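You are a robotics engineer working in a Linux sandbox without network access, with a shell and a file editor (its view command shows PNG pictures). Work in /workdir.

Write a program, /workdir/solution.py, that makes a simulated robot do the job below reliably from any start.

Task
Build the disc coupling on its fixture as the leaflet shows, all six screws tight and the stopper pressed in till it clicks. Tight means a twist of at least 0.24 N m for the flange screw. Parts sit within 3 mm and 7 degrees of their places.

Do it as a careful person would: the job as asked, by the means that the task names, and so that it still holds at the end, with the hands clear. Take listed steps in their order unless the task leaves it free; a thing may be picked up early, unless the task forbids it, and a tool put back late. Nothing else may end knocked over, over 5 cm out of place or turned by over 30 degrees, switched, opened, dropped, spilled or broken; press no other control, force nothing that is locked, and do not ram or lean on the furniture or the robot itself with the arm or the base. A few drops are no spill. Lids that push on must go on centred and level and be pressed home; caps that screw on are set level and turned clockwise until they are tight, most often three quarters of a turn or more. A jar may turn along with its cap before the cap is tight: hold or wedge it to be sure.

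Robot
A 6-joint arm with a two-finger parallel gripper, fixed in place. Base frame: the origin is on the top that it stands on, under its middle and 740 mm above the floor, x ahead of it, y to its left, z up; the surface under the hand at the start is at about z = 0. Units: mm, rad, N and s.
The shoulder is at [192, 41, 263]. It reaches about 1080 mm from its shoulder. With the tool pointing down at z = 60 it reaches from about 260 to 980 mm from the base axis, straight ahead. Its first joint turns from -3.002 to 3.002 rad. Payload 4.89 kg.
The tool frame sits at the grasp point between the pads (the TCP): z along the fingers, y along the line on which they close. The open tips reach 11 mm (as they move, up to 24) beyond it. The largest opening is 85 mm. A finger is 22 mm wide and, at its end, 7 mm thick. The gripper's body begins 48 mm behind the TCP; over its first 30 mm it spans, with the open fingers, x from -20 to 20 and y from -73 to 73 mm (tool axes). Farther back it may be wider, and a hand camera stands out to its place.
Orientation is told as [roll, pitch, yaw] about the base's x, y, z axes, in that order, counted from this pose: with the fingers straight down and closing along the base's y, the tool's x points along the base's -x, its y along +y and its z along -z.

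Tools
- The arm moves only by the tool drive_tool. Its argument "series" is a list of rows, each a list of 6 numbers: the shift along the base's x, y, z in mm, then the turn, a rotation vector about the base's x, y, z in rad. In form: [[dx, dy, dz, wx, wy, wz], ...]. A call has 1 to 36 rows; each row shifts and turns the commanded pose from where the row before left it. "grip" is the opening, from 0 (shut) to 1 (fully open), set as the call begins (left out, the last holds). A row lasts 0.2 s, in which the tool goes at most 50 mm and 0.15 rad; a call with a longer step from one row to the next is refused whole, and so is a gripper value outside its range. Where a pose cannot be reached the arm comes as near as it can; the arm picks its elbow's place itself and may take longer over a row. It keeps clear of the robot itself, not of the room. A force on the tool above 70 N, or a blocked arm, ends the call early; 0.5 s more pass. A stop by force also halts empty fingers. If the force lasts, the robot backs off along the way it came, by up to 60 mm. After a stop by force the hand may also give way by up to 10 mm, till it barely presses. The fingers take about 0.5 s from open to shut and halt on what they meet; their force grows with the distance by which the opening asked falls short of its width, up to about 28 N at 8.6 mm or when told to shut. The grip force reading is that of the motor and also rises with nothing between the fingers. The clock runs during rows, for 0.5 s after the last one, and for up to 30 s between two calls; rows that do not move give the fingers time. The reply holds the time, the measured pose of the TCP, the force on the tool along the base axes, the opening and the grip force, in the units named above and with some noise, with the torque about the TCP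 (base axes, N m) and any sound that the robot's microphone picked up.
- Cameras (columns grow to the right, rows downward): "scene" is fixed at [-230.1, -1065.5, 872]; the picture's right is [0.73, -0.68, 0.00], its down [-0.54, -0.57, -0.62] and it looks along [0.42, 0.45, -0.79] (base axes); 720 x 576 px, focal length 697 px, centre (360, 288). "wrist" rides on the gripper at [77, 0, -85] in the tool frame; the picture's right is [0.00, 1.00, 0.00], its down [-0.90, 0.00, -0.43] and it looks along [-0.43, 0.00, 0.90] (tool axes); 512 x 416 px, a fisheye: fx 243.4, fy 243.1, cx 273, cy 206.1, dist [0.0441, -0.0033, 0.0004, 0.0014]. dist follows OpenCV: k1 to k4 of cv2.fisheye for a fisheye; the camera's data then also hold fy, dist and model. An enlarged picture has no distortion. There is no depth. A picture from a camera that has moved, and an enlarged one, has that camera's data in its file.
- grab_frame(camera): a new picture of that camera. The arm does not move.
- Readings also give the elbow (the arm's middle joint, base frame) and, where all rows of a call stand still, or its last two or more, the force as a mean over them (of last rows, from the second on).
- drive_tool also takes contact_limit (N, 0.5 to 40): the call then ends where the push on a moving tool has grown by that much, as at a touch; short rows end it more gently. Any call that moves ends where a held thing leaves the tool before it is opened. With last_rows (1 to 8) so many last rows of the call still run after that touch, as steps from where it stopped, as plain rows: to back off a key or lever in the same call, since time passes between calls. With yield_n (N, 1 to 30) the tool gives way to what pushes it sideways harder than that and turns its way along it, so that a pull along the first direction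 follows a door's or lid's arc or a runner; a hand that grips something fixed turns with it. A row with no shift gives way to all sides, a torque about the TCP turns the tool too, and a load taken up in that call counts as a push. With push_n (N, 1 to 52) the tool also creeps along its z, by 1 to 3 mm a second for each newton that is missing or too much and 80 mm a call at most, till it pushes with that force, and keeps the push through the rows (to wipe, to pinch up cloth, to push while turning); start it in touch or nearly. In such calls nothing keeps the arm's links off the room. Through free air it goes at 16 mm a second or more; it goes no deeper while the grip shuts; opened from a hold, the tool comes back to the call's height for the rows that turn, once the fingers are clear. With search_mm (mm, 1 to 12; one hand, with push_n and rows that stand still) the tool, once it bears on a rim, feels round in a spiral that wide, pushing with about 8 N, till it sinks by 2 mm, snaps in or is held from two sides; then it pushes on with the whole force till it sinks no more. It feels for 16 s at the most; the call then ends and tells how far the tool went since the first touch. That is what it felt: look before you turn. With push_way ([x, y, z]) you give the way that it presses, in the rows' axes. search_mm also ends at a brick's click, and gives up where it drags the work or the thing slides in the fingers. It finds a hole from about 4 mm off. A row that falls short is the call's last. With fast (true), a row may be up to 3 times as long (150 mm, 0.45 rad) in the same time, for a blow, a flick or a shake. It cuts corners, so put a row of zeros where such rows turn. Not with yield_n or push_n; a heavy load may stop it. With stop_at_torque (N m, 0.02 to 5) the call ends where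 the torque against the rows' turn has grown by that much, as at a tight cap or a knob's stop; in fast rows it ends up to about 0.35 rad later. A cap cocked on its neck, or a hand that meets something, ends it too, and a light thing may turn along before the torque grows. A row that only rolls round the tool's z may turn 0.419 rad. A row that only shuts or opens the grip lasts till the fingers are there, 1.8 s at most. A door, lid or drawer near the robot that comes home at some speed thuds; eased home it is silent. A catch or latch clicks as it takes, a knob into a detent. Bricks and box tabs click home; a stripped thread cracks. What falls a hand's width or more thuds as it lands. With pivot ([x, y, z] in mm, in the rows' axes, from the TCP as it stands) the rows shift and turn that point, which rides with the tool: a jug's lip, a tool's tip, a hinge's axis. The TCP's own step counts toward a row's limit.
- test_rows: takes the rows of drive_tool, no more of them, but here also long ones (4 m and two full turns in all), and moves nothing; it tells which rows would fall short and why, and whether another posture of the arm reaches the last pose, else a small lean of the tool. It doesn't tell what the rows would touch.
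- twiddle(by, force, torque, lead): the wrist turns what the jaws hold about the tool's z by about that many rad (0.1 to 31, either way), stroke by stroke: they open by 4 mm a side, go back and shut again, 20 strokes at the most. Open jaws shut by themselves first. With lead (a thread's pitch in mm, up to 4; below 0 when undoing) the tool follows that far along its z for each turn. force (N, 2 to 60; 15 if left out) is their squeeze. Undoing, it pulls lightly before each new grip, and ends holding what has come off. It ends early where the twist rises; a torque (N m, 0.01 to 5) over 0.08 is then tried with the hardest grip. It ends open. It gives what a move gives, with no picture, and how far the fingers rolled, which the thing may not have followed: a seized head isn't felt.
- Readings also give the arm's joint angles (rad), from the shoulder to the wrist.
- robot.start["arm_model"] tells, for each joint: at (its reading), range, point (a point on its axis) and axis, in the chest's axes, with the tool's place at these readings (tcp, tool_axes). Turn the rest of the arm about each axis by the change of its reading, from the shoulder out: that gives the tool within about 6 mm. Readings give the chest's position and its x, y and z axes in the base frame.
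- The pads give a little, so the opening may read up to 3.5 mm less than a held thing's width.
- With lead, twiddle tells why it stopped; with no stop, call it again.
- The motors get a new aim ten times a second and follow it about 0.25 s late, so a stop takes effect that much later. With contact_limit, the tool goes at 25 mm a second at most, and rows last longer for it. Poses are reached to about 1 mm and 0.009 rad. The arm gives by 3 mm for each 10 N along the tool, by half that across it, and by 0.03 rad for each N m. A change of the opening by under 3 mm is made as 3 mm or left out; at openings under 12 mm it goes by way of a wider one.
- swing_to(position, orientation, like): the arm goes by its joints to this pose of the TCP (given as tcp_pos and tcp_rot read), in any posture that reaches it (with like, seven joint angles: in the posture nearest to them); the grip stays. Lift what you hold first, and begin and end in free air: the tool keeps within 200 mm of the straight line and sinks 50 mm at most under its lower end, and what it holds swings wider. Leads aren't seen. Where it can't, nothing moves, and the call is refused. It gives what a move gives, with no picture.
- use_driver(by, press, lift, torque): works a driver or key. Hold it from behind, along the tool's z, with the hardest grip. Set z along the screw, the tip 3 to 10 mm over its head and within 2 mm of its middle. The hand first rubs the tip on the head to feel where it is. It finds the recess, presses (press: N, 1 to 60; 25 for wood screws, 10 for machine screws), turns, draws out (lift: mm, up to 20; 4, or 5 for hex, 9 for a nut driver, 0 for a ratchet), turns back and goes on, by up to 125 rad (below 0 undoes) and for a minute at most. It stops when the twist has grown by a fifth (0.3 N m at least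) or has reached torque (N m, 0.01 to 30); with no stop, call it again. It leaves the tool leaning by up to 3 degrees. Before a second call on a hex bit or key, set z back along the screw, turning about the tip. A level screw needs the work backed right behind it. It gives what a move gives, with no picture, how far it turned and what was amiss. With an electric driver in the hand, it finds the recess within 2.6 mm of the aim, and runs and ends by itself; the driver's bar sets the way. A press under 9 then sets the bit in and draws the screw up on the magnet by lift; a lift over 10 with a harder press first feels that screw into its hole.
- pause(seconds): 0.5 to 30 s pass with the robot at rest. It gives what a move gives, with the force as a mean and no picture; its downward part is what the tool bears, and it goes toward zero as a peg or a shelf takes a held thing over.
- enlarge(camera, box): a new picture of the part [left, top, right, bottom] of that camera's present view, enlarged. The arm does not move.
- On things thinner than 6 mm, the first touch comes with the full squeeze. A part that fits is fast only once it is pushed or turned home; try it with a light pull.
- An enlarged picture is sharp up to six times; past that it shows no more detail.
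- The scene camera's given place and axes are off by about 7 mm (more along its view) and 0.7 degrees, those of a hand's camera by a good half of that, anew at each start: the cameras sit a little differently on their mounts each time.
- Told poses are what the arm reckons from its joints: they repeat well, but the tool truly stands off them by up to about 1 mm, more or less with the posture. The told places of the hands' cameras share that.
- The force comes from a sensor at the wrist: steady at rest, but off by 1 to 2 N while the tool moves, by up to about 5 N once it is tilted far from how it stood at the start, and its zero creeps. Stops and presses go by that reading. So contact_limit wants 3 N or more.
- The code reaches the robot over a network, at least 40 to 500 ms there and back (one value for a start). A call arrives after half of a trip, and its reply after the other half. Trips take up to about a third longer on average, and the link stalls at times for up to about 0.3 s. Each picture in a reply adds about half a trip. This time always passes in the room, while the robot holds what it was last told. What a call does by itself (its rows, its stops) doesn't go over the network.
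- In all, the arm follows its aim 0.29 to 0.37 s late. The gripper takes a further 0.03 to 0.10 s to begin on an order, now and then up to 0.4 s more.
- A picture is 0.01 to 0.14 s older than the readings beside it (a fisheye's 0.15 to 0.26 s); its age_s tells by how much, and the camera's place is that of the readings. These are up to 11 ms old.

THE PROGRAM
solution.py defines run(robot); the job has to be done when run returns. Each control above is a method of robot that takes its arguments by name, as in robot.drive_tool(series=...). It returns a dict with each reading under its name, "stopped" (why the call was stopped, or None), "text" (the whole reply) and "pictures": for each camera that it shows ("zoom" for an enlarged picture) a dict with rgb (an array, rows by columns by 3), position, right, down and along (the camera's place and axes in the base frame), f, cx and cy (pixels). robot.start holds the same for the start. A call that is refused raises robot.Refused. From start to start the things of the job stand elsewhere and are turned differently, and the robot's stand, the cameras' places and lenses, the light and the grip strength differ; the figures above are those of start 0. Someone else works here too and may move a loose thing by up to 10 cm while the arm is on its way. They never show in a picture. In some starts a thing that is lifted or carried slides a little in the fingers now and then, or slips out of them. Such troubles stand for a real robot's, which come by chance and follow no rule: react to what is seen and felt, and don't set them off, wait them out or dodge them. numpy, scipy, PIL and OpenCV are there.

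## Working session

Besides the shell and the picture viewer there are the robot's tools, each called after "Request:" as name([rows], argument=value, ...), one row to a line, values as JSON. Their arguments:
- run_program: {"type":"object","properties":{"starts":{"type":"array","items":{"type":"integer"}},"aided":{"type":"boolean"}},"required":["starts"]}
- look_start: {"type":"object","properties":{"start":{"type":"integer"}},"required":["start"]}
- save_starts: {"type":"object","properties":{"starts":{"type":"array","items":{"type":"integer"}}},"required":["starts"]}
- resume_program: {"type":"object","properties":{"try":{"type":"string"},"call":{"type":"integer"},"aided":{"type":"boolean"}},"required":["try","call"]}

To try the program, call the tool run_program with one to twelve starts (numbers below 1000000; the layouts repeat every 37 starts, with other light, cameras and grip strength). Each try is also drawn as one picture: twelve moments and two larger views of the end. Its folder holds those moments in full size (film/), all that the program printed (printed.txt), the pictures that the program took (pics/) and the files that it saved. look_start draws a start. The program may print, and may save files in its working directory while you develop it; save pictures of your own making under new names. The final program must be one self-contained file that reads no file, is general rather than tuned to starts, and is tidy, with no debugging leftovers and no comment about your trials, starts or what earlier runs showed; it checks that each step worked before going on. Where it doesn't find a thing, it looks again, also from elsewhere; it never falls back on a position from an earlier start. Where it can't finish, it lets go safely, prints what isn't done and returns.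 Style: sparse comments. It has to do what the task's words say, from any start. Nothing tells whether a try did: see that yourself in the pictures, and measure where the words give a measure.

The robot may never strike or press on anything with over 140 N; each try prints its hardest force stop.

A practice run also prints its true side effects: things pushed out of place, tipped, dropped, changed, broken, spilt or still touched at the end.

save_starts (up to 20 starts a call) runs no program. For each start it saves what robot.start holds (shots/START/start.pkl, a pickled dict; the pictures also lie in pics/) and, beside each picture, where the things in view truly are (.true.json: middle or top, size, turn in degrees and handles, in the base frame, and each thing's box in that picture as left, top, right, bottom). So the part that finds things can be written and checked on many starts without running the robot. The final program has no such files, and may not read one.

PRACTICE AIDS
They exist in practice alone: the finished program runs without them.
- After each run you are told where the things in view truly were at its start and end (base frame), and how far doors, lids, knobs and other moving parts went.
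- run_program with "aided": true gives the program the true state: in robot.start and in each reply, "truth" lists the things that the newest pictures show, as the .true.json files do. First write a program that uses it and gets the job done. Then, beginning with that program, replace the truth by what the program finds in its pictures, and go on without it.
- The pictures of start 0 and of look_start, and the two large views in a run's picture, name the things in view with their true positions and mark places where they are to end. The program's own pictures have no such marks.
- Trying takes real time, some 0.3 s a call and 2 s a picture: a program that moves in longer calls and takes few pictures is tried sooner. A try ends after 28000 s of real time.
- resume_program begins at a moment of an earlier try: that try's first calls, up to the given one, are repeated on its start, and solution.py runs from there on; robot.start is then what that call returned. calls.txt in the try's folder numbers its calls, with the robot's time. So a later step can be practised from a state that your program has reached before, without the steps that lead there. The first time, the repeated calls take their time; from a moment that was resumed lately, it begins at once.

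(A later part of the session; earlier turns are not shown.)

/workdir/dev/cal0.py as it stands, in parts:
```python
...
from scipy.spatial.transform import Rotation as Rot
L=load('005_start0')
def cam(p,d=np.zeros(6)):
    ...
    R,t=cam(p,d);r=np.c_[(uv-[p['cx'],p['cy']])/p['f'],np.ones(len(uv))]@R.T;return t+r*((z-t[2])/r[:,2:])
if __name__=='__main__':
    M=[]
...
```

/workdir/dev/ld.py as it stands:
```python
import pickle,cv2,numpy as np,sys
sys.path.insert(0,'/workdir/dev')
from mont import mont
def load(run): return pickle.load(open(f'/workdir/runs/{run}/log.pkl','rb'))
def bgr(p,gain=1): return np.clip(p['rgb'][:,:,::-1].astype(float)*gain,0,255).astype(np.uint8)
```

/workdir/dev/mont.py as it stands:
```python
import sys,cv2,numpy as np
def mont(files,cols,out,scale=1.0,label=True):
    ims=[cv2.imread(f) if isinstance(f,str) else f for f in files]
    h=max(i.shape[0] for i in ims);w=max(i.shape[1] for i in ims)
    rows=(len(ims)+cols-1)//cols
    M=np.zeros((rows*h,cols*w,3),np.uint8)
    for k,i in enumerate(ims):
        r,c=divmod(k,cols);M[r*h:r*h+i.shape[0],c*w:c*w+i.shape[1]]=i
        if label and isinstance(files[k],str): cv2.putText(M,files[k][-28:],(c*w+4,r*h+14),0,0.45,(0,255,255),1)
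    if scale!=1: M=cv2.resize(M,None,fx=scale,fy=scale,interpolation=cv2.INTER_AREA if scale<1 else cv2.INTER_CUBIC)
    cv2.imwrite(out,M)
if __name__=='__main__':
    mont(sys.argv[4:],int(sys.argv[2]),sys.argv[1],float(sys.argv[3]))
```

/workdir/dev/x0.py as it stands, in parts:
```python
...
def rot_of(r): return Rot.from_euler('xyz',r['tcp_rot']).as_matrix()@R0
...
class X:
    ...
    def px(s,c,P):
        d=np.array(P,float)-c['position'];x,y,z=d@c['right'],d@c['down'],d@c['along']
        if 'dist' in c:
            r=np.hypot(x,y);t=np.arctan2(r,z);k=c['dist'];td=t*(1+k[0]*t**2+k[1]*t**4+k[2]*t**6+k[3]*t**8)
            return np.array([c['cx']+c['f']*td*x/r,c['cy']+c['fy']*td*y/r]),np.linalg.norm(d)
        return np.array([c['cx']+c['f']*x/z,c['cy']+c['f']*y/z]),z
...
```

View /workdir/v/a.png

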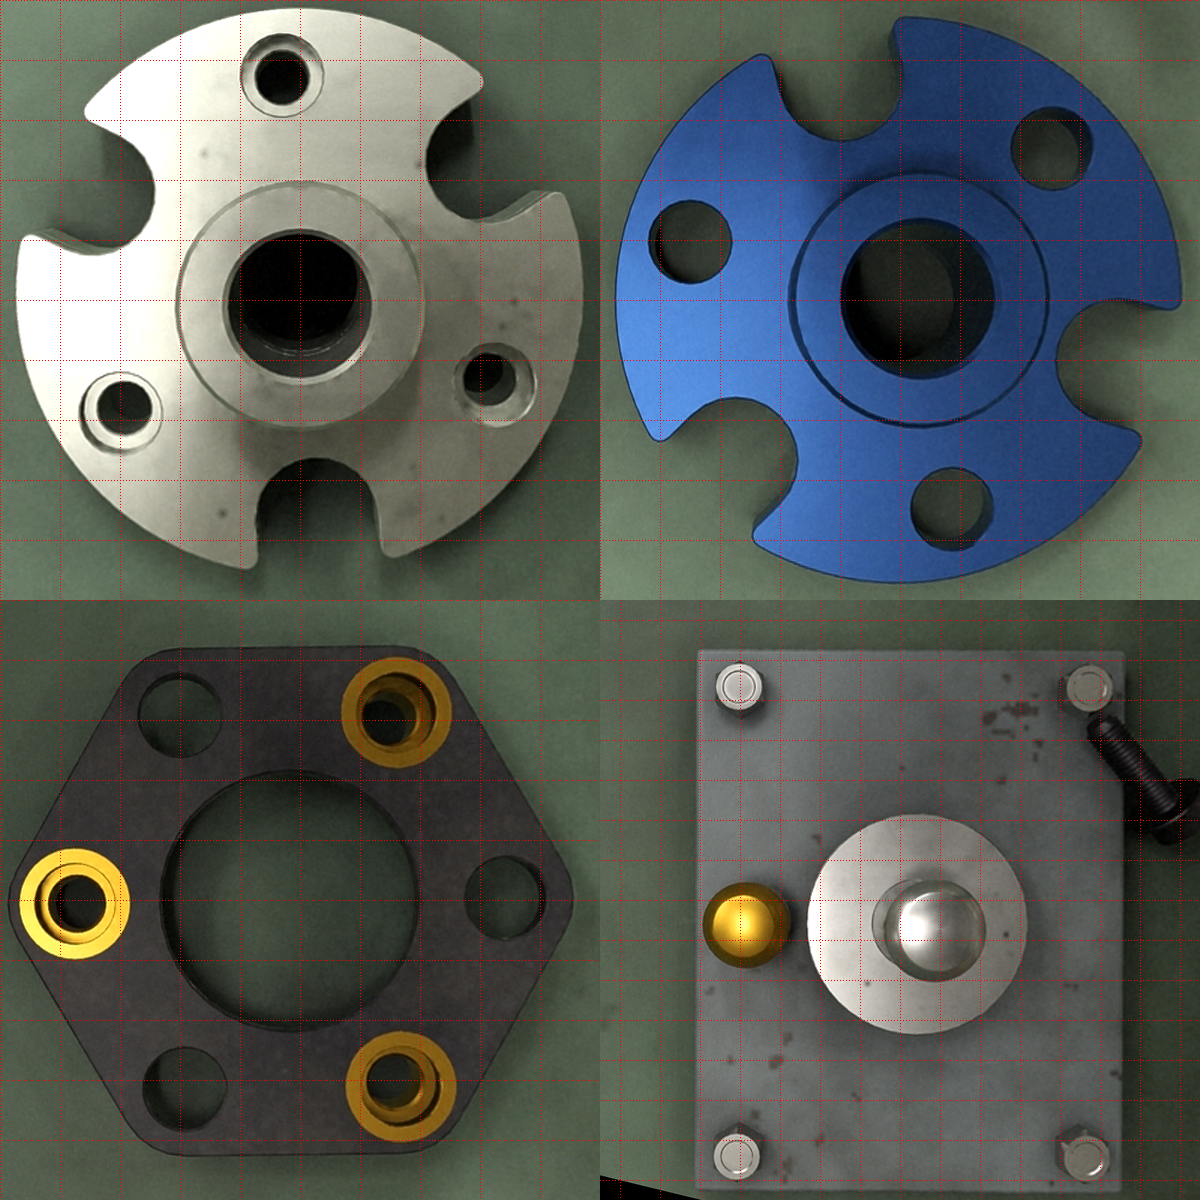

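```bash
cd /workdir; mkdir -p src; cat > src/a_geom.py <<'E'
import cv2
import numpy as np
from scipy import ndimage
from scipy.spatial.transform import Rotation

UP = np.array([0.0, 0.0, 1.0])
TAU = 2 * np.pi


# ---------------------------------------------------------------- geometry

def unit(v):
    v = np.asarray(v, float)
    return v / np.maximum(np.linalg.norm(v, axis=-1, keepdims=True), 1e-12)


def norm(v):
    return float(np.linalg.norm(v))


def wrap(a, period=TAU):
    return (a + period / 2) % period - period / 2


def heading(a):
    return np.array([np.cos(a), np.sin(a), 0.0])


def azimuth(v):
    return float(np.arctan2(v[1], v[0]))


def angle(a, b):
    return float(np.arccos(np.clip(unit(a) @ unit(b), -1, 1)))


def turn(w):
    return cv2.Rodrigues(np.asarray(w, float).reshape(3, 1))[0]


def turn_of(R):
    return Rotation.from_matrix(R).as_rotvec()


def swing(a, b):
    """The shortest rotation that takes direction a to direction b."""
    axis = np.cross(a, b)
    if norm(axis) < 1e-9:
        axis = np.cross(a, [0.6, 0.8, 0.0])
    return turn(unit(axis) * angle(a, b))


def frame(t, R=None):
    T = np.eye(4)
    T[:3, 3] = t
    if R is not None:
        T[:3, :3] = R
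    return T


def flat(x, y, z=0.0, yaw=0.0):
    return frame([x, y, z], turn(UP * yaw))


def inv(T):
    return frame(-T[:3, :3].T @ T[:3, 3], T[:3, :3].T)


def carry(T, P):
    return np.asarray(P, float) @ T[:3, :3].T + T[:3, 3]


def shifted(T, d):
    return frame(T[:3, 3] + d, T[:3, :3])


def nudged(T, d):
    return frame(T[:3, 3] + d[:3], turn(d[3:]) @ T[:3, :3])


def yaw_of(T):
    return azimuth(T[:3, 0])


def tilt_of(T):
    return angle(T[:3, 2], UP)


# ---------------------------------------------------------------- shapes

def circle(r, c=(0.0, 0.0)):
    return lambda x, y: np.hypot(x - c[0], y - c[1]) - r


def rectangle(hx, hy, c=(0.0, 0.0)):
    def dist(x, y):
        a, b = np.abs(x - c[0]) - hx, np.abs(y - c[1]) - hy
        return np.hypot(np.maximum(a, 0), np.maximum(b, 0)) + np.minimum(np.maximum(a, b), 0)
    return dist


def pierced(outer, holes):
    return lambda x, y: np.maximum(outer(x, y), -np.min([h(x, y) for h in holes], axis=0))


class Shape:
    """Prisms for contact and hiding, and the edges that show in a picture."""

    def __init__(self, step=1.5):
        self.step = step
        self.prisms, self.walls = [], []
        self.edges = np.zeros((0, 11))

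    def prism(self, outline, z0, z1, half, c=(0.0, 0.0)):
        lo = np.array([c[0] - half[0], c[1] - half[1], z0])
        hi = np.array([c[0] + half[0], c[1] + half[1], z1])
        self.prisms.append((outline, lo, hi))

    def rod(self, r, z0, z1, c=(0.0, 0.0), bore=0.0):
        outline = pierced(circle(r, c), [circle(bore, c)]) if bore else circle(r, c)
        self.prism(outline, z0, z1, (r, r), c)

    def edge(self, P, side, face, fillet=0.0, weight=1.0):
        """Points where two faces meet; a fillet below 0 marks a border of colour."""
        P = np.atleast_2d(P)
        columns = [P] + [np.broadcast_to(v, P.shape) for v in (side, face)]
        self.edges = np.vstack([self.edges, np.column_stack(columns + [[fillet] * len(P), [weight] * len(P)])])

    def line(self, a, b, side, face, fillet=0.0, weight=1.0):
        n = max(3, int(norm(np.subtract(a, b)) / self.step))
        self.edge(np.linspace(a, b, 2 * n + 1)[1::2], side, face, fillet, weight)

    def rim(self, r, z, c=(0.0, 0.0), face=1, fillet=0.0, weight=1.0, arc=(0.0, TAU)):
        """A round edge; r below 0 is the rim of a hole."""
        n = max(4, int((arc[1] - arc[0]) * max(abs(r) / self.step, 5)))
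        a = np.linspace(*arc, 2 * n + 1)[1::2]
        out = np.column_stack([np.cos(a), np.sin(a), 0 * a])
        self.edge(out * abs(r) + [c[0], c[1], z], out * np.sign(r), face * UP, fillet, weight)

    def wall(self, r, z0, z1, c=(0.0, 0.0)):
        self.walls.append((r, np.linspace(z0, z1, max(3, int((z1 - z0) / self.step))), c))

    def block(self, hx, hy, z0, z1, fillet=0.0, c=(0.0, 0.0)):
        self.prism(rectangle(hx, hy, c), z0, z1, (hx, hy), c)
        for k in range(4):
            out, along = heading(k * TAU / 4), heading((k + 1) * TAU / 4)
            mid = out * [hx, hy, 0] + [c[0], c[1], 0]
            half = along * [hx, hy, 0]
            short = half - along * (fillet + 0.5)
            self.line(mid - short + UP * z1, mid + short + UP * z1, out, UP, fillet)
            self.line(mid - short + UP * z0, mid + short + UP * z0, out, -UP, fillet, 1.0 if z0 else 0.3)
            self.line(mid + half + UP * (z0 + fillet), mid + half + UP * (z1 - fillet), out, along, fillet)

    def close(self):
        self.lo = np.min([p[1] for p in self.prisms], axis=0)
        self.hi = np.max([p[2] for p in self.prisms], axis=0)
        self.middle, self.radius = (self.lo + self.hi) / 2, norm(self.hi - self.lo) / 2
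        return self

    def distance(self, P):
        best = np.full(P.shape[:-1], np.inf)
        for outline, lo, hi in self.prisms:
            a = outline(P[..., 0], P[..., 1])
            b = np.maximum(lo[2] - P[..., 2], P[..., 2] - hi[2])
            d = np.hypot(np.maximum(a, 0), np.maximum(b, 0)) + np.minimum(np.maximum(a, b), 0)
            best = np.minimum(best, d)
        return best

    def hides(self, P, eye, grow):
        hidden = np.zeros(len(P), bool)
        ray = eye - P
        ray[np.abs(ray) < 1e-9] = 1e-9
        for outline, lo, hi in self.prisms:
            a, b = (lo - grow - P) / ray, (hi + grow - P) / ray
            t0 = np.maximum(np.minimum(a, b).max(1), 0)
            t1 = np.minimum(np.maximum(a, b).min(1), 1)
            k = np.flatnonzero((t1 > t0) & ~hidden)
            if len(k):
                t = t0[k, None] + (t1 - t0)[k, None] * np.linspace(0, 1, 14)
                Q = P[k, None] + t[..., None] * ray[k, None]
                hidden[k] = (outline(Q[..., 0], Q[..., 1]) < grow).any(1)
        return hidden

    def outline(self, eye, cull=True):
        """Edge points, their directions and their weights as seen from eye."""
        P, side, face = self.edges[:, :3], self.edges[:, 3:6], self.edges[:, 6:9]
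        fillet, weight = self.edges[:, 9], self.edges[:, 10]
        to_eye = unit(eye - P)
        s, f = (side * to_eye).sum(1), (face * to_eye).sum(1)
        crease = (s > 0) & (f > 0)
        bulge = np.where(crease[:, None], unit(side + face),
                         unit(side * np.abs(f)[:, None] + face * np.abs(s)[:, None]))
        P = P + np.maximum(fillet, 0)[:, None] * (bulge - side - face)
        weight = np.where(fillet < 0, weight * (f > 0.15),
                          weight * np.where(crease, 0.35, 1.0) * (np.maximum(s, f) > 0.03))
        P, way, weight = [P], [np.cross(side, face)], [weight]
        for r, zs, c in self.walls:
            d = eye[:2] - c
            for sign in (-1, 1):
                a = azimuth(d) + sign * np.arccos(min(r / max(norm(d), 1e-6), 1))
                P.append(heading(a) * r + [c[0], c[1], 0] + zs[:, None] * UP)
                way.append(np.tile(UP, (len(zs), 1)))
                weight.append(np.full(len(zs), min(1.0, max(0.0, 3 * (norm(d) - 2 * r) / norm(eye)))))
        P, way, weight = np.vstack(P), np.vstack(way), np.concatenate(weight)
        if not cull:
            return P, way, weight
        seen = weight > 0
        seen[seen] = ~self.hides(P[seen] + 0.8 * unit(eye - P[seen]), eye, -0.3)
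        return P[seen], way[seen], weight[seen]
E
cat > dev/ba.py <<'E'
import sys;sys.path.insert(0,'dev');sys.path.insert(0,'src')
from a_geom import *
from ld import *
from x0 import rot_of
from scipy.optimize import least_squares
np.set_printoptions(precision=4,suppress=True,linewidth=170)
def campose(p,d):
    R=np.stack([p['right'],p['down'],p['along']],1);u,_,v=np.linalg.svd(R);R=u@v
    return frame(p['position']+R@d[:3],R@turn(d[3:]))
def proj(p,C,P):
    q=carry(inv(C),P);return q[...,:2]/q[...,2:]*p['f']+[p['cx'],p['cy']]
class S(Shape):
    "sample counts fixed by rounding of nominal dims"
    counts={}
    def __init__(s,name,step): Shape.__init__(s,step);s.name=name;s.k=0
    def n(s,n):
        s.k+=1;return S.counts.setdefault((s.name,s.k),n)
    def line(s,a,b,side,face,fillet=0.,weight=1.):
        n=s.n(max(3,int(norm(np.subtract(a,b))/s.step)));s.edge(np.linspace(a,b,2*n+1)[1::2],side,face,fillet,weight)
    def rim(s,r,z,c=(0.,0.),face=1,fillet=0.,weight=1.,arc=(0.,TAU)):
        n=s.n(max(4,int((arc[1]-arc[0])*max(abs(r)/s.step,5))));a=np.linspace(*arc,2*n+1)[1::2]
        out=np.column_stack([np.cos(a),np.sin(a),0*a]);s.edge(out*abs(r)+[c[0],c[1],z],out*np.sign(r),face*UP,fillet,weight)
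    def wall(s,r,z0,z1,c=(0.,0.)): s.walls.append((r,np.linspace(z0,z1,s.n(max(3,int((z1-z0)/s.step)))),c))
def hub(name,D):
    s=S(name,1.5);R,h,B,H,b,bc,nr,nc,hr=[D[name+k] for k in('R','h','B','H','b','bc','nr','nc','hr')]
    holes=[];fl=D[name+'fl']
    for k in range(3):
        a=k*TAU/3;o=heading(a);t=heading(a+TAU/4);c=heading(a+np.pi)[:2]*bc
        s.rim(-hr,h,c,fillet=0.3)
        if name=='thick': s.rim(-D['thickr2'],h-D['thickd'],c,fillet=0.3)
        else: s.rim(-hr,0,c,face=-1,weight=0.3)
        for z,f,w in((h,1,1),(0,-1,.3)):
            s.rim(R,z,face=f,fillet=0.5,weight=w,arc=(a+0.3,a+TAU/3-0.3))
            s.rim(-nr,z,o[:2]*nc,face=f,fillet=0.5,weight=w,arc=(a+TAU/4+0.1,a+3*TAU/4-0.1))
            for sg in(-1,1): s.line(o*(nc+1)+t*sg*(nr+0.0)+UP*z,o*42+t*sg*(nr+fl)+UP*z,-t*sg,f*UP,0.5,w)
        holes+=[circle(hr,c),circle(nr,o[:2]*nc),circle(nr,o[:2]*(nc+5)),circle(nr+1,o[:2]*(nc+10))]
    s.prism(pierced(circle(R),holes),0,h,(R,R));s.rod(B,h,H,bore=b)
    s.rim(B,H,fillet=1.3);s.rim(-b,H,fillet=1.3);s.wall(B,h+1,H-1.5)
    return s.close()
def disc(name,D):
    s=S(name,1.5);A,z0,z1,ri,bc,hr,nr,cr=[D['disc'+k] for k in('A','z0','z1','ri','bc','hr','nr','cr')];holes=[circle(ri)]
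    for k in range(6):
        a=k*TAU/6;o=heading(a+TAU/12);t=heading(a+TAU/12+TAU/4);c=heading(a)[:2]*bc
        for z,f in((z1,1),(z0,-1)):
            s.line(o*A-t*17+UP*z,o*A+t*17+UP*z,o,f*UP,0.3)
            s.rim(cr,z,heading(a)[:2]*(A-cr)/np.cos(TAU/12),face=f,fillet=.3,arc=(a-.5,a+.5))
            if k%2: s.rim(-hr,z,c,face=f,fillet=.3)
        if k%2: holes.append(circle(hr,c))
        else:
            s.rim(nr,D['disczn'],c,fillet=-1);s.rim(-D['disccb'],D['disczn'],c,fillet=0.3);s.rod(nr,0,z1,c);s.wall(nr,1,z0-1,c)
    s.rim(-ri,z1,fillet=.3);s.rim(-ri,z0,face=-1,fillet=.3)
    hexa=lambda x,y:np.max([np.abs(x*np.cos(a)+y*np.sin(a)) for a in(TAU/12,TAU/4,5*TAU/12)]+[np.hypot(x,y)-46+A],axis=0)-A
    s.prism(pierced(hexa,holes),z0,z1,(46,46));return s.close()
def bush(name,D):
    s=S(name,0.8);R,r,b,a,H=[D['bush'+k] for k in('R','r','b','a','H')]
    s.rod(R,a,H-a);s.rod(r,0,H,bore=b);s.rim(R,H-a,fillet=.4);s.rim(R,a,face=-1,fillet=.4);s.wall(R,a+.5,H-a-.5)
    s.rim(r,H,fillet=.8);s.rim(-b,H,fillet=.5);return s.close()
def stop(name,D):
    s=S(name,0.8);R,r,a,H=[D['stop'+k] for k in('R','r','a','H')]
    s.rod(R,a,H);s.rod(r,0,a);s.rim(R,H,fillet=1.5);s.rim(R,a,face=-1,fillet=.4);s.wall(R,a+.5,H-2);s.wall(r,2,a);s.rim(r,0,face=-1,fillet=1.5);return s.close()
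def screw(name,D):
    s=S(name,0.8);R,F,r,L,f,H,tr=[D['screw'+k] for k in('R','F','r','L','f','H','tr')]
    s.rod(R,f,H);s.rod(F,0,f);s.rod(r,-L+1,0);s.rim(R,H,fillet=.7);s.rim(F,f,fillet=.4);s.rim(F,0,face=-1,fillet=.4);s.wall(R,f+.5,H-1);s.wall(r,-L+2,-.5);s.rim(tr,-L,face=-1,fillet=.3);return s.close()
def fix(name,D):
    s=S(name,2);hx,hy,h,R,ph,mr,mh,pr,pc,pz,bx,by,bz,br=[D['fix'+k] for k in('hx','hy','h','R','ph','mr','mh','pr','pc','pz','bx','by','bz','br')]
    s.block(hx,hy,0,h,1.0);s.rod(R,h,ph);s.rim(R,ph,fillet=.3);s.wall(R,h+1,ph-1)
    for r,z,c,k in((mr,mh,(0.,0.),D['fixmc']),(pr,pz,(pc,0.),D['fixpcf'])):
        s.rod(r,h,z-k,c);s.rod(r-k,h,z,c);s.wall(r,ph+1,z-k-1,c);s.rim(r,z,c,fillet=k*1.5,weight=.5)
    for i in(-1,1):
        for j in(-1,1): s.rod(br,h,bz,(i*bx,j*by));s.rim(D['fixbi'],bz,(i*bx,j*by),fillet=-1,weight=.3)
    return s.close()
def rack(name,D):
    s=S(name,2);hx,hy,h,px,py,r=[D['rack'+k] for k in('hx','hy','h','px','py','r')]
    s.block(hx,hy,0,h,0.3)
    for i in(-.5,.5):
        for j in(-1,0,1): s.rim(-r,h,(i*px,j*py),fillet=.3)
    return s.close()
def holder(name,D):
    s=S(name,2);s.block(D['holda'],D['holdb'],0,D['holdh'],.3);s.rim(-D['holdr'],D['holdh'],fillet=.3);return s.close()
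def key(name,D):
    s=S(name,2);a,b,z0,z1,r,cr,cz=[D['key'+k] for k in('a','b','z0','z1','r','cr','cz')]
    s.block(a,b,z0,z1,D['keyf']);s.rod(r,0,z0);s.wall(r,48,cz-1);s.rod(cr,cz,z0);s.wall(cr,cz+3,cz+6);s.rim(cr-.7,cz,face=-1);return s.close()
MK=dict(thick=hub,thin=hub,disc=disc,bush=bush,stop=stop,screw=screw,fix=fix,rack=rack,hold=holder,key=key)
def peaks(img,uv,n,K):
    t=np.stack([-n[:,1],n[:,0]],1);s=np.arange(-K-1,K+2)
    Q=(uv[:,None,None]+s[None,:,None,None]*n[:,None,None]+np.array([-2.,0,2])[None,None,:,None]*t[:,None,None]).astype(np.float32)
    v=cv2.remap(img,Q[...,0].reshape(len(uv),-1),Q[...,1].reshape(len(uv),-1),cv2.INTER_LINEAR,borderMode=cv2.BORDER_REPLICATE).reshape(len(uv),-1,3,3).mean(2)
    g=np.linalg.norm(v[:,2:]-v[:,:-2],axis=2)/2
    a,b,c=g[:,:-2],g[:,1:-1],g[:,2:];pk=(b>a)&(b>=c)
    off=s[2:-2]+np.where(pk,0.5*(a-c)/np.minimum(a-2*b+c,-1e-6),0)
    return off,b*pk
def match(img,uv,n,sig):
    off,g=peaks(img,uv,n,int(3*sig)+2)
    w=g**2/(g**2+6**2)*np.sqrt(g/(g.max(1,keepdims=True)+1e-6))*np.exp(-.5*(off/sig)**2);k=w.argmax(1);i=np.arange(len(k))
    return off[i,k],w[i,k]
def objpose(n,x):
    if n=='screw': return frame([x[0],x[1],x[2]],turn(UP*x[3])@turn([0,x[4],0]))
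    if n=='key': return frame([x[0],x[1],0],turn([x[3],x[4],0])@turn(UP*x[2]))
    return flat(x[0],x[1],0,x[2])
E
cat > dev/ba1.py <<'E'
from ba import *
import json,os
L=load('005_start0');L4=load('004_start0')
D=dict(thickR=46,thickh=14,thickB=18,thickH=32,thickb=10.3,thickbc=35,thicknr=9.8,thicknc=35,thickhr=6.5,thickfl=1,thickr2=4,thickd=3,
 thinR=46,thinh=8,thinB=18,thinH=32,thinb=10.3,thinbc=35,thinnr=9.8,thinnc=35,thinhr=6.6,thinfl=1,
 discA=41.3,discz0=9,discz1=12,discri=21,discbc=35,dischr=6.7,discnr=9,disccr=11,disczn=12,disccb=6.6,
 bushR=9.5,bushr=6.2,bushb=4.3,busha=3,bushH=16,stopR=13,stopr=10,stopa=8,stopH=18,screwR=6.5,screwF=9,screwr=3.8,screwL=25,screwf=1.6,screwH=9.6,screwtr=3,
 fixhx=52,fixhy=66,fixh=8,fixR=25,fixph=18,fixmr=9.6,fixmh=46,fixpr=9,fixpc=35,fixpz=34,fixbx=42,fixby=56,fixbz=13,fixbr=5.5,fixbi=3.6,fixmc=3,fixpcf=3,
 rackhx=41,rackhy=66,rackh=28,rackpx=47,rackpy=47,rackr=4.4,holda=28,holdb=28,holdh=45,holdr=4.3,keya=40,keyb=9,keyz0=100,keyz1=120,keyr=3.2,keycr=6,keycz=85,keyf=4)
X=dict(thick=[115,-493,np.radians(-115+30)],thin=[322,-387,np.radians(75+30)],disc=[394,-613,np.radians(181)],bush=[128,-809,0],stop=[89,-865,0],screw=[152.5,-682,9,0,0],fix=[252,-650,np.pi],rack=[361.5,-805,0],hold=[330,-955,0],key=[330,-955,1.57,0,0])
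X['screw']=[149.5,-676.7,8.8,np.radians(123),np.radians(78)]
cal=np.array([-1.1,1.7,3.5,0.001,0,0])
if os.path.exists('dev/ba.json'): j=json.load(open('dev/ba.json'));D.update(j['D']);X.update(j['X']);cal=np.array(j['cal'])
V=[]
for LL in(L,L4):
  for t,r,p in LL:
    n=t.replace('_o','')
    if n in MK and 'dist' not in p and not(LL is L4 and n in('bush',)):
        if t.endswith('_o') and 'out of reach' in r['text']: continue
        img=cv2.GaussianBlur(p['rgb'].astype(np.float32),(0,0),0.8)
        for m in (['hold','key'] if n=='key' else [n]): V.append((m,p,img,frame(r['tcp_pos'],rot_of(r))))
hand=Shape();hand.prism(rectangle(38,38),-200,-46,(38,38))
for sg in(-1,1): hand.prism(rectangle(12,8,(0,sg*50)),-30,12,(12,8),(0,sg*50));hand.prism(rectangle(21,25,(0,sg*50)),-80,-20,(21,25),(0,sg*50))
hand.close()
def draw(names,out,cols=4,maxn=4):
    ims=[]
    for n in names:
        vs=[v for v in V if v[0]==n]
        for m,p,img,tool in [vs[i] for i in np.unique(np.linspace(0,len(vs)-1,maxn).astype(int))]:
            C=campose(p,cal);T=objpose(n,X[n]);P,w,W=MK[n](n,D).outline(carry(inv(T),C[:3,3]));im=bgr(p,1.2).copy()
            for u in proj(p,C,carry(T,P)): cv2.circle(im,tuple((u*8).astype(int)),7,(255,0,255),-1,cv2.LINE_AA,3)
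            ims.append(im)
    mont(ims,cols,out,0.9 if cols==4 else 0.75)
def solve(names,free,sigs,fitcal,prior=1.0):
    global cal
    vs=[v for v in V if v[0] in names];keys=[k for k in D if any(k.startswith(n) for n in names) and free and k not in FIX]
    for sig in sigs:
        M=[]
        for n,p,img,tool in vs:
            sh=MK[n](n,D);C=campose(p,cal);T=objpose(n,X[n]);e=carry(inv(T),C[:3,3]);P,way,W=sh.outline(e,False)
            ok=(W>0)&~sh.hides(P+.8*unit(e-P),e,-.3);Pw=carry(T,P);ok&=~hand.hides(carry(inv(tool),Pw),carry(inv(tool),C[:3,3]),0)
            uv=proj(p,C,Pw);t=unit(proj(p,C,carry(T,P+.1*way))-uv);nn=np.stack([-t[:,1],t[:,0]],1);ok&=((uv>6)&(uv<505)).all(1)
            off,w=match(img,uv[ok],nn[ok],sig);M.append((ok,uv[ok]+off[:,None]*nn[ok],nn[ok],np.sqrt(w*W[ok])))
        x0=np.r_[cal,np.concatenate([X[n] for n in names]),[D[k] for k in keys],np.zeros(3*len(vs))]
        def unpack(x):
            k=6;XX={}
            for n in names: XX[n]=list(x[k:k+len(X[n])]);k+=len(X[n])
            return (x[:6] if fitcal else cal),XX,{**D,**dict(zip(keys,x[k:k+len(keys)]))},x[k+len(keys):].reshape(-1,3)
        def res(x):
            c,XX,DD,E=unpack(x);sh={n:MK[n](n,DD) for n in names};o=[]
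            for (n,p,img,tool),(ok,q,nn,w),e in zip(vs,M,E):
                C=shifted(campose(p,c),e);T=objpose(n,XX[n]);P=sh[n].outline(carry(inv(T),C[:3,3]),False)[0][ok]
                o.append(((proj(p,C,carry(T,P))-q)*nn).sum(1)*w)
            o.append((x-x0)[:len(x)-E.size]*0.3*prior);o.append(E.ravel()*12)
            return np.concatenate(o)
        x=x0.copy();r=res(x);nE=3*len(vs);J=np.zeros((len(r),len(x)))
        for i in range(len(x)-nE): d=np.zeros(len(x));d[i]=1e-4;J[:,i]=(res(x+d)-r)/1e-4
        st=np.cumsum([0]+[len(m[1]) for m in M])
        for a in range(3):
            d=np.zeros(len(x));d[len(x)-nE+a::3]=1e-4;col=(res(x+d)-r)/1e-4
            for k in range(len(vs)): J[st[k]:st[k+1],len(x)-nE+3*k+a]=col[st[k]:st[k+1]]
        J[-nE:,-nE:]=np.eye(nE)*12
        dx=np.zeros(len(x))
        for it in range(5):
            rr=r+J@dx;w=1/np.sqrt(1+(rr/max(.7,sig/3))**2);w[st[-1]:]=1;dx=np.linalg.lstsq(J*w[:,None],-r*w,rcond=None)[0]
        cal,XX,DD,E=unpack(x+dx);X.update(XX);D.update(DD)
    print(names,'rms',np.std((r+J@dx)[:st[-1]]).round(2),'cal',cal,'E',E.std(0));print({k:round(float(D[k]),2) for k in keys},{n:np.round(X[n],3) for n in names})
    return E
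def save(): json.dump(dict(D={k:float(v) for k,v in D.items()},X={k:[float(a) for a in v] for k,v in X.items()},cal=list(cal)),open('dev/ba.json','w'))
FIX={'keyf'}
if __name__=='__main__':
    for n in('thick','thin','disc','rack','fix'): solve([n],False,[12,8,5],False)
    draw(['thick','thin','disc','rack','fix','bush','stop','screw','hold','key'],'v/a.png',5,2)
E
cd /workdir; rm -f v/a.png; PYTHONPATH=dev python3 dev/ba1.py
```

```text
Traceback (most recent call last):
  File "/workdir/dev/ba1.py", line 1, in <module>
    from ba import *
  File "/workdir/dev/ba.py", line 2, in <module>
    from a_geom import *
  File "/workdir/src/a_geom.py", line 1, in <module>
    import cv2
ModuleNotFoundError: No module named 'cv2'
```

View /workdir/v/a.png

```text
The path /workdir/v/a.png does not exist. Please provide a valid path.
```

```bash
cd /workdir; time python3 dev/ba1.py
```

```text
['thick'] rms 1.86 cal [-1.1    1.7    3.5    0.001  0.     0.   ] E [0.4731 0.5525 0.3455]
{} {'thick': array([ 115.414, -493.014,   -1.492])}
['thin'] rms 1.76 cal [-1.1    1.7    3.5    0.001  0.     0.   ] E [0.4185 0.489  0.1169]
{} {'thin': array([ 323.326, -388.016,    1.824])}
['disc'] rms 2.19 cal [-1.1    1.7    3.5    0.001  0.     0.   ] E [0.3383 0.4246 0.202 ]
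{} {'disc': array([ 394.462, -613.929,    3.153])}
['rack'] rms 1.49 cal [-1.1    1.7    3.5    0.001  0.     0.   ] E [0.2289 0.31   0.0685]
{} {'rack': array([ 361.287, -804.789,   -0.005])}
['fix'] rms 1.73 cal [-1.1    1.7    3.5    0.001  0.     0.   ] E [0.3136 0.4193 0.1613]
{} {'fix': array([ 256.397, -650.599,    3.141])}
real	0m3.755s
user	0m4.503s
sys	0m0.530s
```

View /workdir/v/a.png

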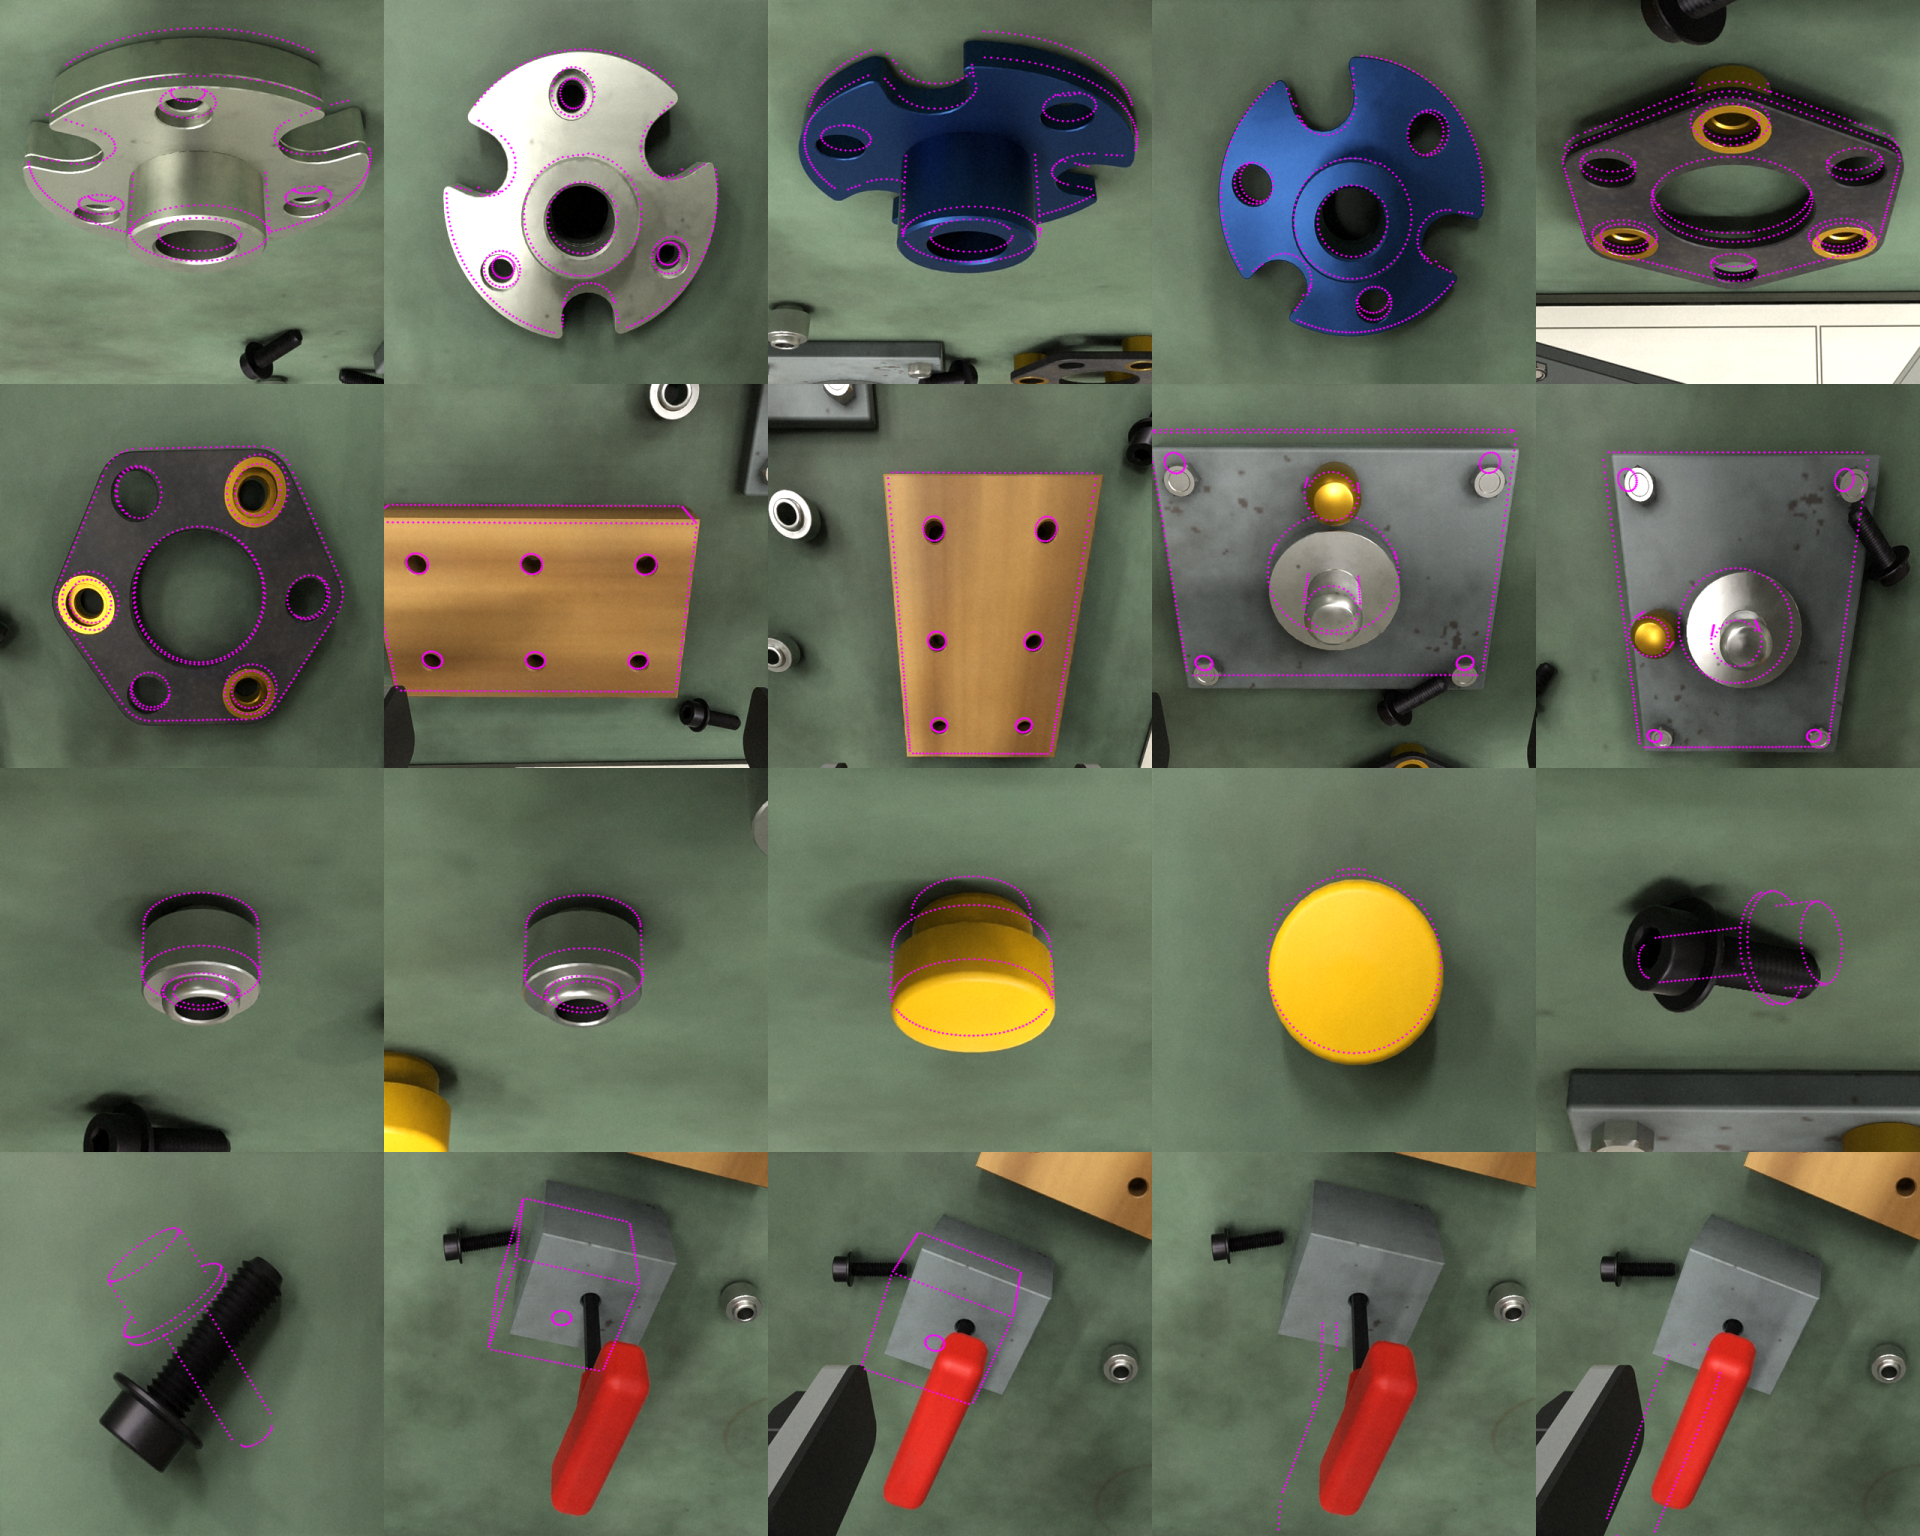

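```bash
cd /workdir; cat > dev/ba2.py <<'E'
import ba1
from ba1 import *
ba1.cal=np.array([-1.1,2.3,3.0,0.001,0,0])
X['fix']=[252.3,-650.6,np.pi];X['hold']=[342,-949,0];X['key']=[342,-949,1.57,0,0];X['screw']=[146.5,-686.2,8.8,np.radians(213),np.radians(78)]
D.update(rackhx=43.5,rackhy=68,keyz0=92,keyz1=110,keycz=78,holda=26,holdb=26)
# coarse: move the camera only
def coarse(names):
    for n in names: solve([n],False,[25,18,12,8],False)
best=None
solve(['bush','stop'],False,[25,25,18,12,8,5,3],True,prior=3)
print(ba1.cal)
E
python3 dev/ba2.py
```

```text
['bush', 'stop'] rms 0.75 cal [-1.5296 -0.4194  4.5795  0.0028  0.0022 -0.0032] E [0.1026 0.0442 0.0634]
{} {'bush': array([ 127.889, -808.908,    3.095]), 'stop': array([  88.976, -864.757,   -0.757])}
[-1.5296 -0.4194  4.5795  0.0028  0.0022 -0.0032]
```

```bash
cd /workdir; cat > dev/ba2.py <<'E'
import ba1
from ba1 import *
ba1.cal=np.array([-1.53,-0.42,4.58,0.0028,0.0022,-0.003])
X['fix']=[252.3,-650.6,np.pi];X['hold']=[342,-949,0];X['key']=[342,-949,1.57,0,0];X['screw']=[146.5,-686.2,8.8,np.radians(213),np.radians(78)]
D.update(rackhx=43.5,rackhy=68,keyz0=92,keyz1=110,keycz=78,holda=26,holdb=26)
A=['thick','thin','disc','bush','stop']
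for n in A: solve([n],False,[12,8,5],False)
solve(A,False,[5,4,3],True)
for n in MK: solve([n],False,[20,12,8],False);solve([n],True,[8,6,5,4,3,3,2],False,prior=4)
save()
draw(['thick','thin','disc','rack','fix','bush','stop','screw','hold','key'],'v/a.png',5,2)
E
rm -f v/a.png; time python3 dev/ba2.py | grep -v '^{} ' | tail -32 | cut -c1-420
```

```text
['thick'] rms 1.56 cal [-1.53   -0.42    4.58    0.0028  0.0022 -0.003 ] E [0.0352 0.0498 0.0546]
['thin'] rms 1.37 cal [-1.53   -0.42    4.58    0.0028  0.0022 -0.003 ] E [0.1837 0.0775 0.1099]
['disc'] rms 1.2 cal [-1.53   -0.42    4.58    0.0028  0.0022 -0.003 ] E [0.0644 0.0951 0.0878]
['bush'] rms 1.04 cal [-1.53   -0.42    4.58    0.0028  0.0022 -0.003 ] E [0.0938 0.0129 0.0349]
['stop'] rms 0.92 cal [-1.53   -0.42    4.58    0.0028  0.0022 -0.003 ] E [0.1242 0.055  0.053 ]
['thick', 'thin', 'disc', 'bush', 'stop'] rms 0.9 cal [-1.0584 -0.1859  4.9767  0.0043 -0.0001 -0.0048] E [0.0903 0.051  0.0877]
['thick'] rms 2.13 cal [-1.0584 -0.1859  4.9767  0.0043 -0.0001 -0.0048] E [0.0647 0.0303 0.0726]
['thick'] rms 0.44 cal [-1.0584 -0.1859  4.9767  0.0043 -0.0001 -0.0048] E [0.0657 0.0296 0.0954]
{'thickR': 46.01, 'thickh': 13.9, 'thickB': 18.1, 'thickH': 31.49, 'thickb': 10.99, 'thickbc': 35.16, 'thicknr': 10.01, 'thicknc': 37.09, 'thickhr': 6.52, 'thickfl': 0.14, 'thickr2': 4.5, 'thickd': 3.82} {'thick': array([ 114.686, -492.419,   -1.488])}
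['thin'] rms 1.64 cal [-1.0584 -0.1859  4.9767  0.0043 -0.0001 -0.0048] E [0.1655 0.0732 0.0776]
['thin'] rms 0.52 cal [-1.0584 -0.1859  4.9767  0.0043 -0.0001 -0.0048] E [0.1491 0.0424 0.0411]
{'thinR': 45.92, 'thinh': 8.3, 'thinB': 18.05, 'thinH': 32.3, 'thinb': 10.95, 'thinbc': 34.92, 'thinnr': 10.15, 'thinnc': 37.01, 'thinhr': 6.71, 'thinfl': 0.1} {'thin': array([ 322.631, -387.071,    1.827])}
['disc'] rms 2.04 cal [-1.0584 -0.1859  4.9767  0.0043 -0.0001 -0.0048] E [0.0543 0.0693 0.1481]
['disc'] rms 0.52 cal [-1.0584 -0.1859  4.9767  0.0043 -0.0001 -0.0048] E [0.0368 0.0614 0.107 ]
{'discA': 41.35, 'discz0': 8.45, 'discz1': 12.04, 'discri': 20.92, 'discbc': 34.95, 'dischr': 6.56, 'discnr': 8.95, 'disccr': 11.74, 'disczn': 12.27, 'disccb': 6.37} {'disc': array([ 393.272, -613.271,    3.158])}
['bush'] rms 1.69 cal [-1.0584 -0.1859  4.9767  0.0043 -0.0001 -0.0048] E [0.0837 0.0094 0.0027]
['bush'] rms 0.54 cal [-1.0584 -0.1859  4.9767  0.0043 -0.0001 -0.0048] E [0.0147 0.0321 0.0155]
{'bushR': 9.53, 'bushr': 6.14, 'bushb': 3.95, 'busha': 3.05, 'bushH': 15.85} {'bush': array([ 127.894, -808.784,   18.872])}
['stop'] rms 1.08 cal [-1.0584 -0.1859  4.9767  0.0043 -0.0001 -0.0048] E [0.1319 0.0715 0.0536]
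['stop'] rms 0.44 cal [-1.0584 -0.1859  4.9767  0.0043 -0.0001 -0.0048] E [0.0917 0.0516 0.0514]
{'stopR': 12.99, 'stopr': 9.9, 'stopa': 7.99, 'stopH': 17.9} {'stop': array([  89.032, -864.725,   14.393])}
['screw'] rms 2.85 cal [-1.0584 -0.1859  4.9767  0.0043 -0.0001 -0.0048] E [0.141  0.0853 0.0644]
['screw'] rms 0.66 cal [-1.0584 -0.1859  4.9767  0.0043 -0.0001 -0.0048] E [0.0759 0.0925 0.0155]
{'screwR': 6.47, 'screwF': 9.08, 'screwr': 3.93, 'screwL': 27.22, 'screwf': 0.28, 'screwH': 7.97, 'screwtr': 2.8} {'screw': array([ 146.502, -689.835,    8.822,    4.02 ,    1.359])}
['fix'] rms 1.74 cal [-1.0584 -0.1859  4.9767  0.0043 -0.0001 -0.0048] E [0.1699 0.1999 0.1275]
['fix'] rms 0.44 cal [-1.0584 -0.1859  4.9767  0.0043 -0.0001 -0.0048] E [0.0687 0.0818 0.0592]
{'fixhx': 51.89, 'fixhy': 65.75, 'fixh': 8.69, 'fixR': 24.94, 'fixph': 19.71, 'fixmr': 10.02, 'fixmh': 46.58, 'fixpr': 9.28, 'fixpc': 38.08, 'fixpz': 33.63, 'fixbx': 41.07, 'fixby': 55.07, 'fixbz': 13.77, 'fixbr': 5.5, 'fixbi': 5.3, 'fixmc': 5.09, 'fixpcf': 6.34} {'fix': array([ 259.898, -650.141,    3.141])}
['rack'] rms 1.8 cal [-1.0584 -0.1859  4.9767  0.0043 -0.0001 -0.0048] E [0.6865 0.4571 0.1641]
['rack'] rms 0.34 cal [-1.0584 -0.1859  4.9767  0.0043 -0.0001 -0.0048] E [0.0739 0.0503 0.0808]
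{'rackhx': 44.04, 'rackhy': 68.04, 'rackh': 23.19, 'rackpx': 48.11, 'rackpy': 48.07, 'rackr': 4.15} {'rack': array([ 361.662, -805.151,   -0.001])}Traceback (most recent call last):
  File "/workdir/dev/ba2.py", line 9, in <module>
    for n in MK: solve([n],False,[20,12,8],False);solve([n],True,[8,6,5,4,3,3,2],False,prior=4)
                 ~~~~~^^^^^^^^^^^^^^^^^^^^^^^^^^^
  File "/workdir/dev/ba1.py", line 43, in solve
    off,w=match(img,uv[ok],nn[ok],sig);M.append((ok,uv[ok]+off[:,None]*nn[ok],nn[ok],np.sqrt(w*W[ok])))
          ~~~~~^^^^^^^^^^^^^^^^^^^^^^^
  File "/workdir/dev/ba.py", line 93, in match
    off,g=peaks(img,uv,n,int(3*sig)+2)
          ~~~~~^^^^^^^^^^^^^^^^^^^^^^^
  File "/workdir/dev/ba.py", line 87, in peaks
    v=cv2.remap(img,Q[...,0].reshape(len(uv),-1),Q[...,1].reshape(len(uv),-1),cv2.INTER_LINEAR,borderMode=cv2.BORDER_REPLICATE).reshape(len(uv),-1,3,3).mean(2)
                    ~~~~~~~~~~~~~~~~^^^^^^^^^^^^
ValueError: cannot reshape array of size 0 into shape (0,newaxis)

real	0m12.:00s
user	0m20.593s
sys	0m0.326s
```

View /workdir/v/a.png

```text
The path /workdir/v/a.png does not exist. Please provide a valid path.
```

```bash
cd /workdir; sed -i 's/^    t=np.stack(\[-n\[:,1\],n\[:,0\]\],1);s=np.arange(-K-1,K+2)/    if len(uv)==0: return np.zeros((0,3)),np.zeros((0,3))\n&/' dev/ba.py; cat > dev/ba2.py <<'E'
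import ba1
from ba1 import *
ba1.cal=np.array([-1.0584,-0.1859,4.9767,0.0043,-0.0001,-0.0048])
X['fix']=[259.9,-650.1,np.pi];X['hold']=[342,-949,0];X['key']=[342,-949,1.57,0,0];X['screw']=[147.5,-688.6,8.6,4.02,1.36];X['rack']=[361.66,-805.15,0]
X.update(thick=[114.69,-492.42,-1.488],thin=[322.6,-387.07,1.827],disc=[393.27,-613.27,3.158],bush=[127.9,-808.8,0],stop=[89,-864.7,0])
D.update(rackhx=44,rackhy=68,rackh=23.2,rackpx=48,rackpy=48,keyz0=92,keyz1=110,keycz=78,holda=26,holdb=26,thicknc=37,thinnc=37,thickfl=0.2,thinfl=0.2,thicknr=10,thinnr=10,thickb=11,thinb=11,
 fixh=9,fixph=20,fixmr=10,fixmh=46.5,fixpr=9.3,fixpc=38,fixbx=41,fixby=55,fixbz=14,fixmc=3,fixpcf=3,fixbi=5.3,screwL=25.5,screwf=1.5,screwH=9.5,discz0=8.5)
A=['thick','thin','disc','bush','stop','fix','rack','screw']
for n in A: solve([n],False,[5,3],False);solve([n],True,[4,3,2],False,prior=4)
print('----')
solve(A,True,[2,2,1.5],True,prior=2)
for n in ('hold','key'): solve([n],False,[20,12,8],False);solve([n],True,[10,8,8,6,5,4,3,3,2],False,prior=3)
save()
draw(['thick','thin','disc','fix','bush','stop','screw','hold','key'],'v/a.png',6,2)
E
rm -f v/a.png; time python3 dev/ba2.py | sed -n '/----/,$p' | grep -v '^{} '
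```

```text
----
['thick', 'thin', 'disc', 'bush', 'stop', 'fix', 'rack', 'screw'] rms 0.37 cal [-1.0805 -0.1731  5.0831  0.0046 -0.     -0.0053] E [0.0745 0.0627 0.0655]
{'thickR': 46.0, 'thickh': 13.86, 'thickB': 18.1, 'thickH': 31.46, 'thickb': 11.0, 'thickbc': 35.16, 'thicknr': 10.01, 'thicknc': 37.07, 'thickhr': 6.5, 'thickfl': 0.14, 'thickr2': 4.5, 'thickd': 3.83, 'thinR': 45.87, 'thinh': 8.32, 'thinB': 18.03, 'thinH': 32.28, 'thinb': 10.96, 'thinbc': 34.91, 'thinnr': 10.15, 'thinnc': 36.99, 'thinhr': 6.72, 'thinfl': 0.08, 'discA': 41.35, 'discz0': 8.42, 'discz1': 11.96, 'discri': 20.86, 'discbc': 34.94, 'dischr': 6.51, 'discnr': 8.95, 'disccr': 11.75, 'disczn': 12.21, 'disccb': 6.37, 'bushR': 9.54, 'bushr': 6.13, 'bushb': 3.94, 'busha': 3.04, 'bushH': 15.82, 'stopR': 12.98, 'stopr': 9.91, 'stopa': 7.97, 'stopH': 17.88, 'screwR': 6.46, 'screwF': 9.05, 'screwr': 3.93, 'screwL': 26.62, 'screwf': 0.87, 'screwH': 8.56, 'screwtr': 2.8, 'fixhx': 51.9, 'fixhy': 65.75, 'fixh': 8.6, 'fixR': 24.93, 'fixph': 19.64, 'fixmr': 10.02, 'fixmh': 46.56, 'fixpr': 9.29, 'fixpc': 38.08, 'fixpz': 33.6, 'fixbx': 41.05, 'fixby': 55.05, 'fixbz': 13.73, 'fixbr': 5.5, 'fixbi': 5.3, 'fixmc': 5.06, 'fixpcf': 6.37, 'rackhx': 44.05, 'rackhy': 68.04, 'rackh': 23.09, 'rackpx': 48.11, 'rackpy': 48.07, 'rackr': 4.14} {'thick': array([ 114.685, -492.438,   -1.487]), 'thin': array([ 322.629, -387.095,    1.827]), 'disc': array([ 393.269, -613.277,    3.159]), 'bush': array([ 127.888, -808.763,    1.884]), 'stop': array([  89.024, -864.731,    5.225]), 'fix': array([ 259.898, -650.138,    3.141]), 'rack': array([ 361.672, -805.155,   -0.   ]), 'screw': array([ 146.866, -689.4  ,    8.646,    4.02 ,    1.359])}
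['hold'] rms 3.13 cal [-1.0805 -0.1731  5.0831  0.0046 -0.     -0.0053] E [0.2732 0.0948 0.1486]
['hold'] rms 0.37 cal [-1.0805 -0.1731  5.0831  0.0046 -0.     -0.0053] E [0.0605 0.0488 0.0237]
{'holda': 29.95, 'holdb': 30.15, 'holdh': 41.21, 'holdr': 4.25} {'hold': array([ 339.597, -940.052,   -0.003])}
['key'] rms 1.24 cal [-1.0805 -0.1731  5.0831  0.0046 -0.     -0.0053] E [0.0152 0.0034 0.0004]
['key'] rms 0.48 cal [-1.0805 -0.1731  5.0831  0.0046 -0.     -0.0053] E [0.0092 0.0001 0.0001]
{'keya': 40.0, 'keyb': 9.64, 'keyz0': 92.21, 'keyz1': 110.0, 'keyr': 3.36, 'keycr': 6.0, 'keycz': 78.0} {'key': array([ 335.371, -927.789,    1.579,    0.175,    0.064])}
real	0m17.783s
user	0m22.:00s
sys	0m0.654s
```

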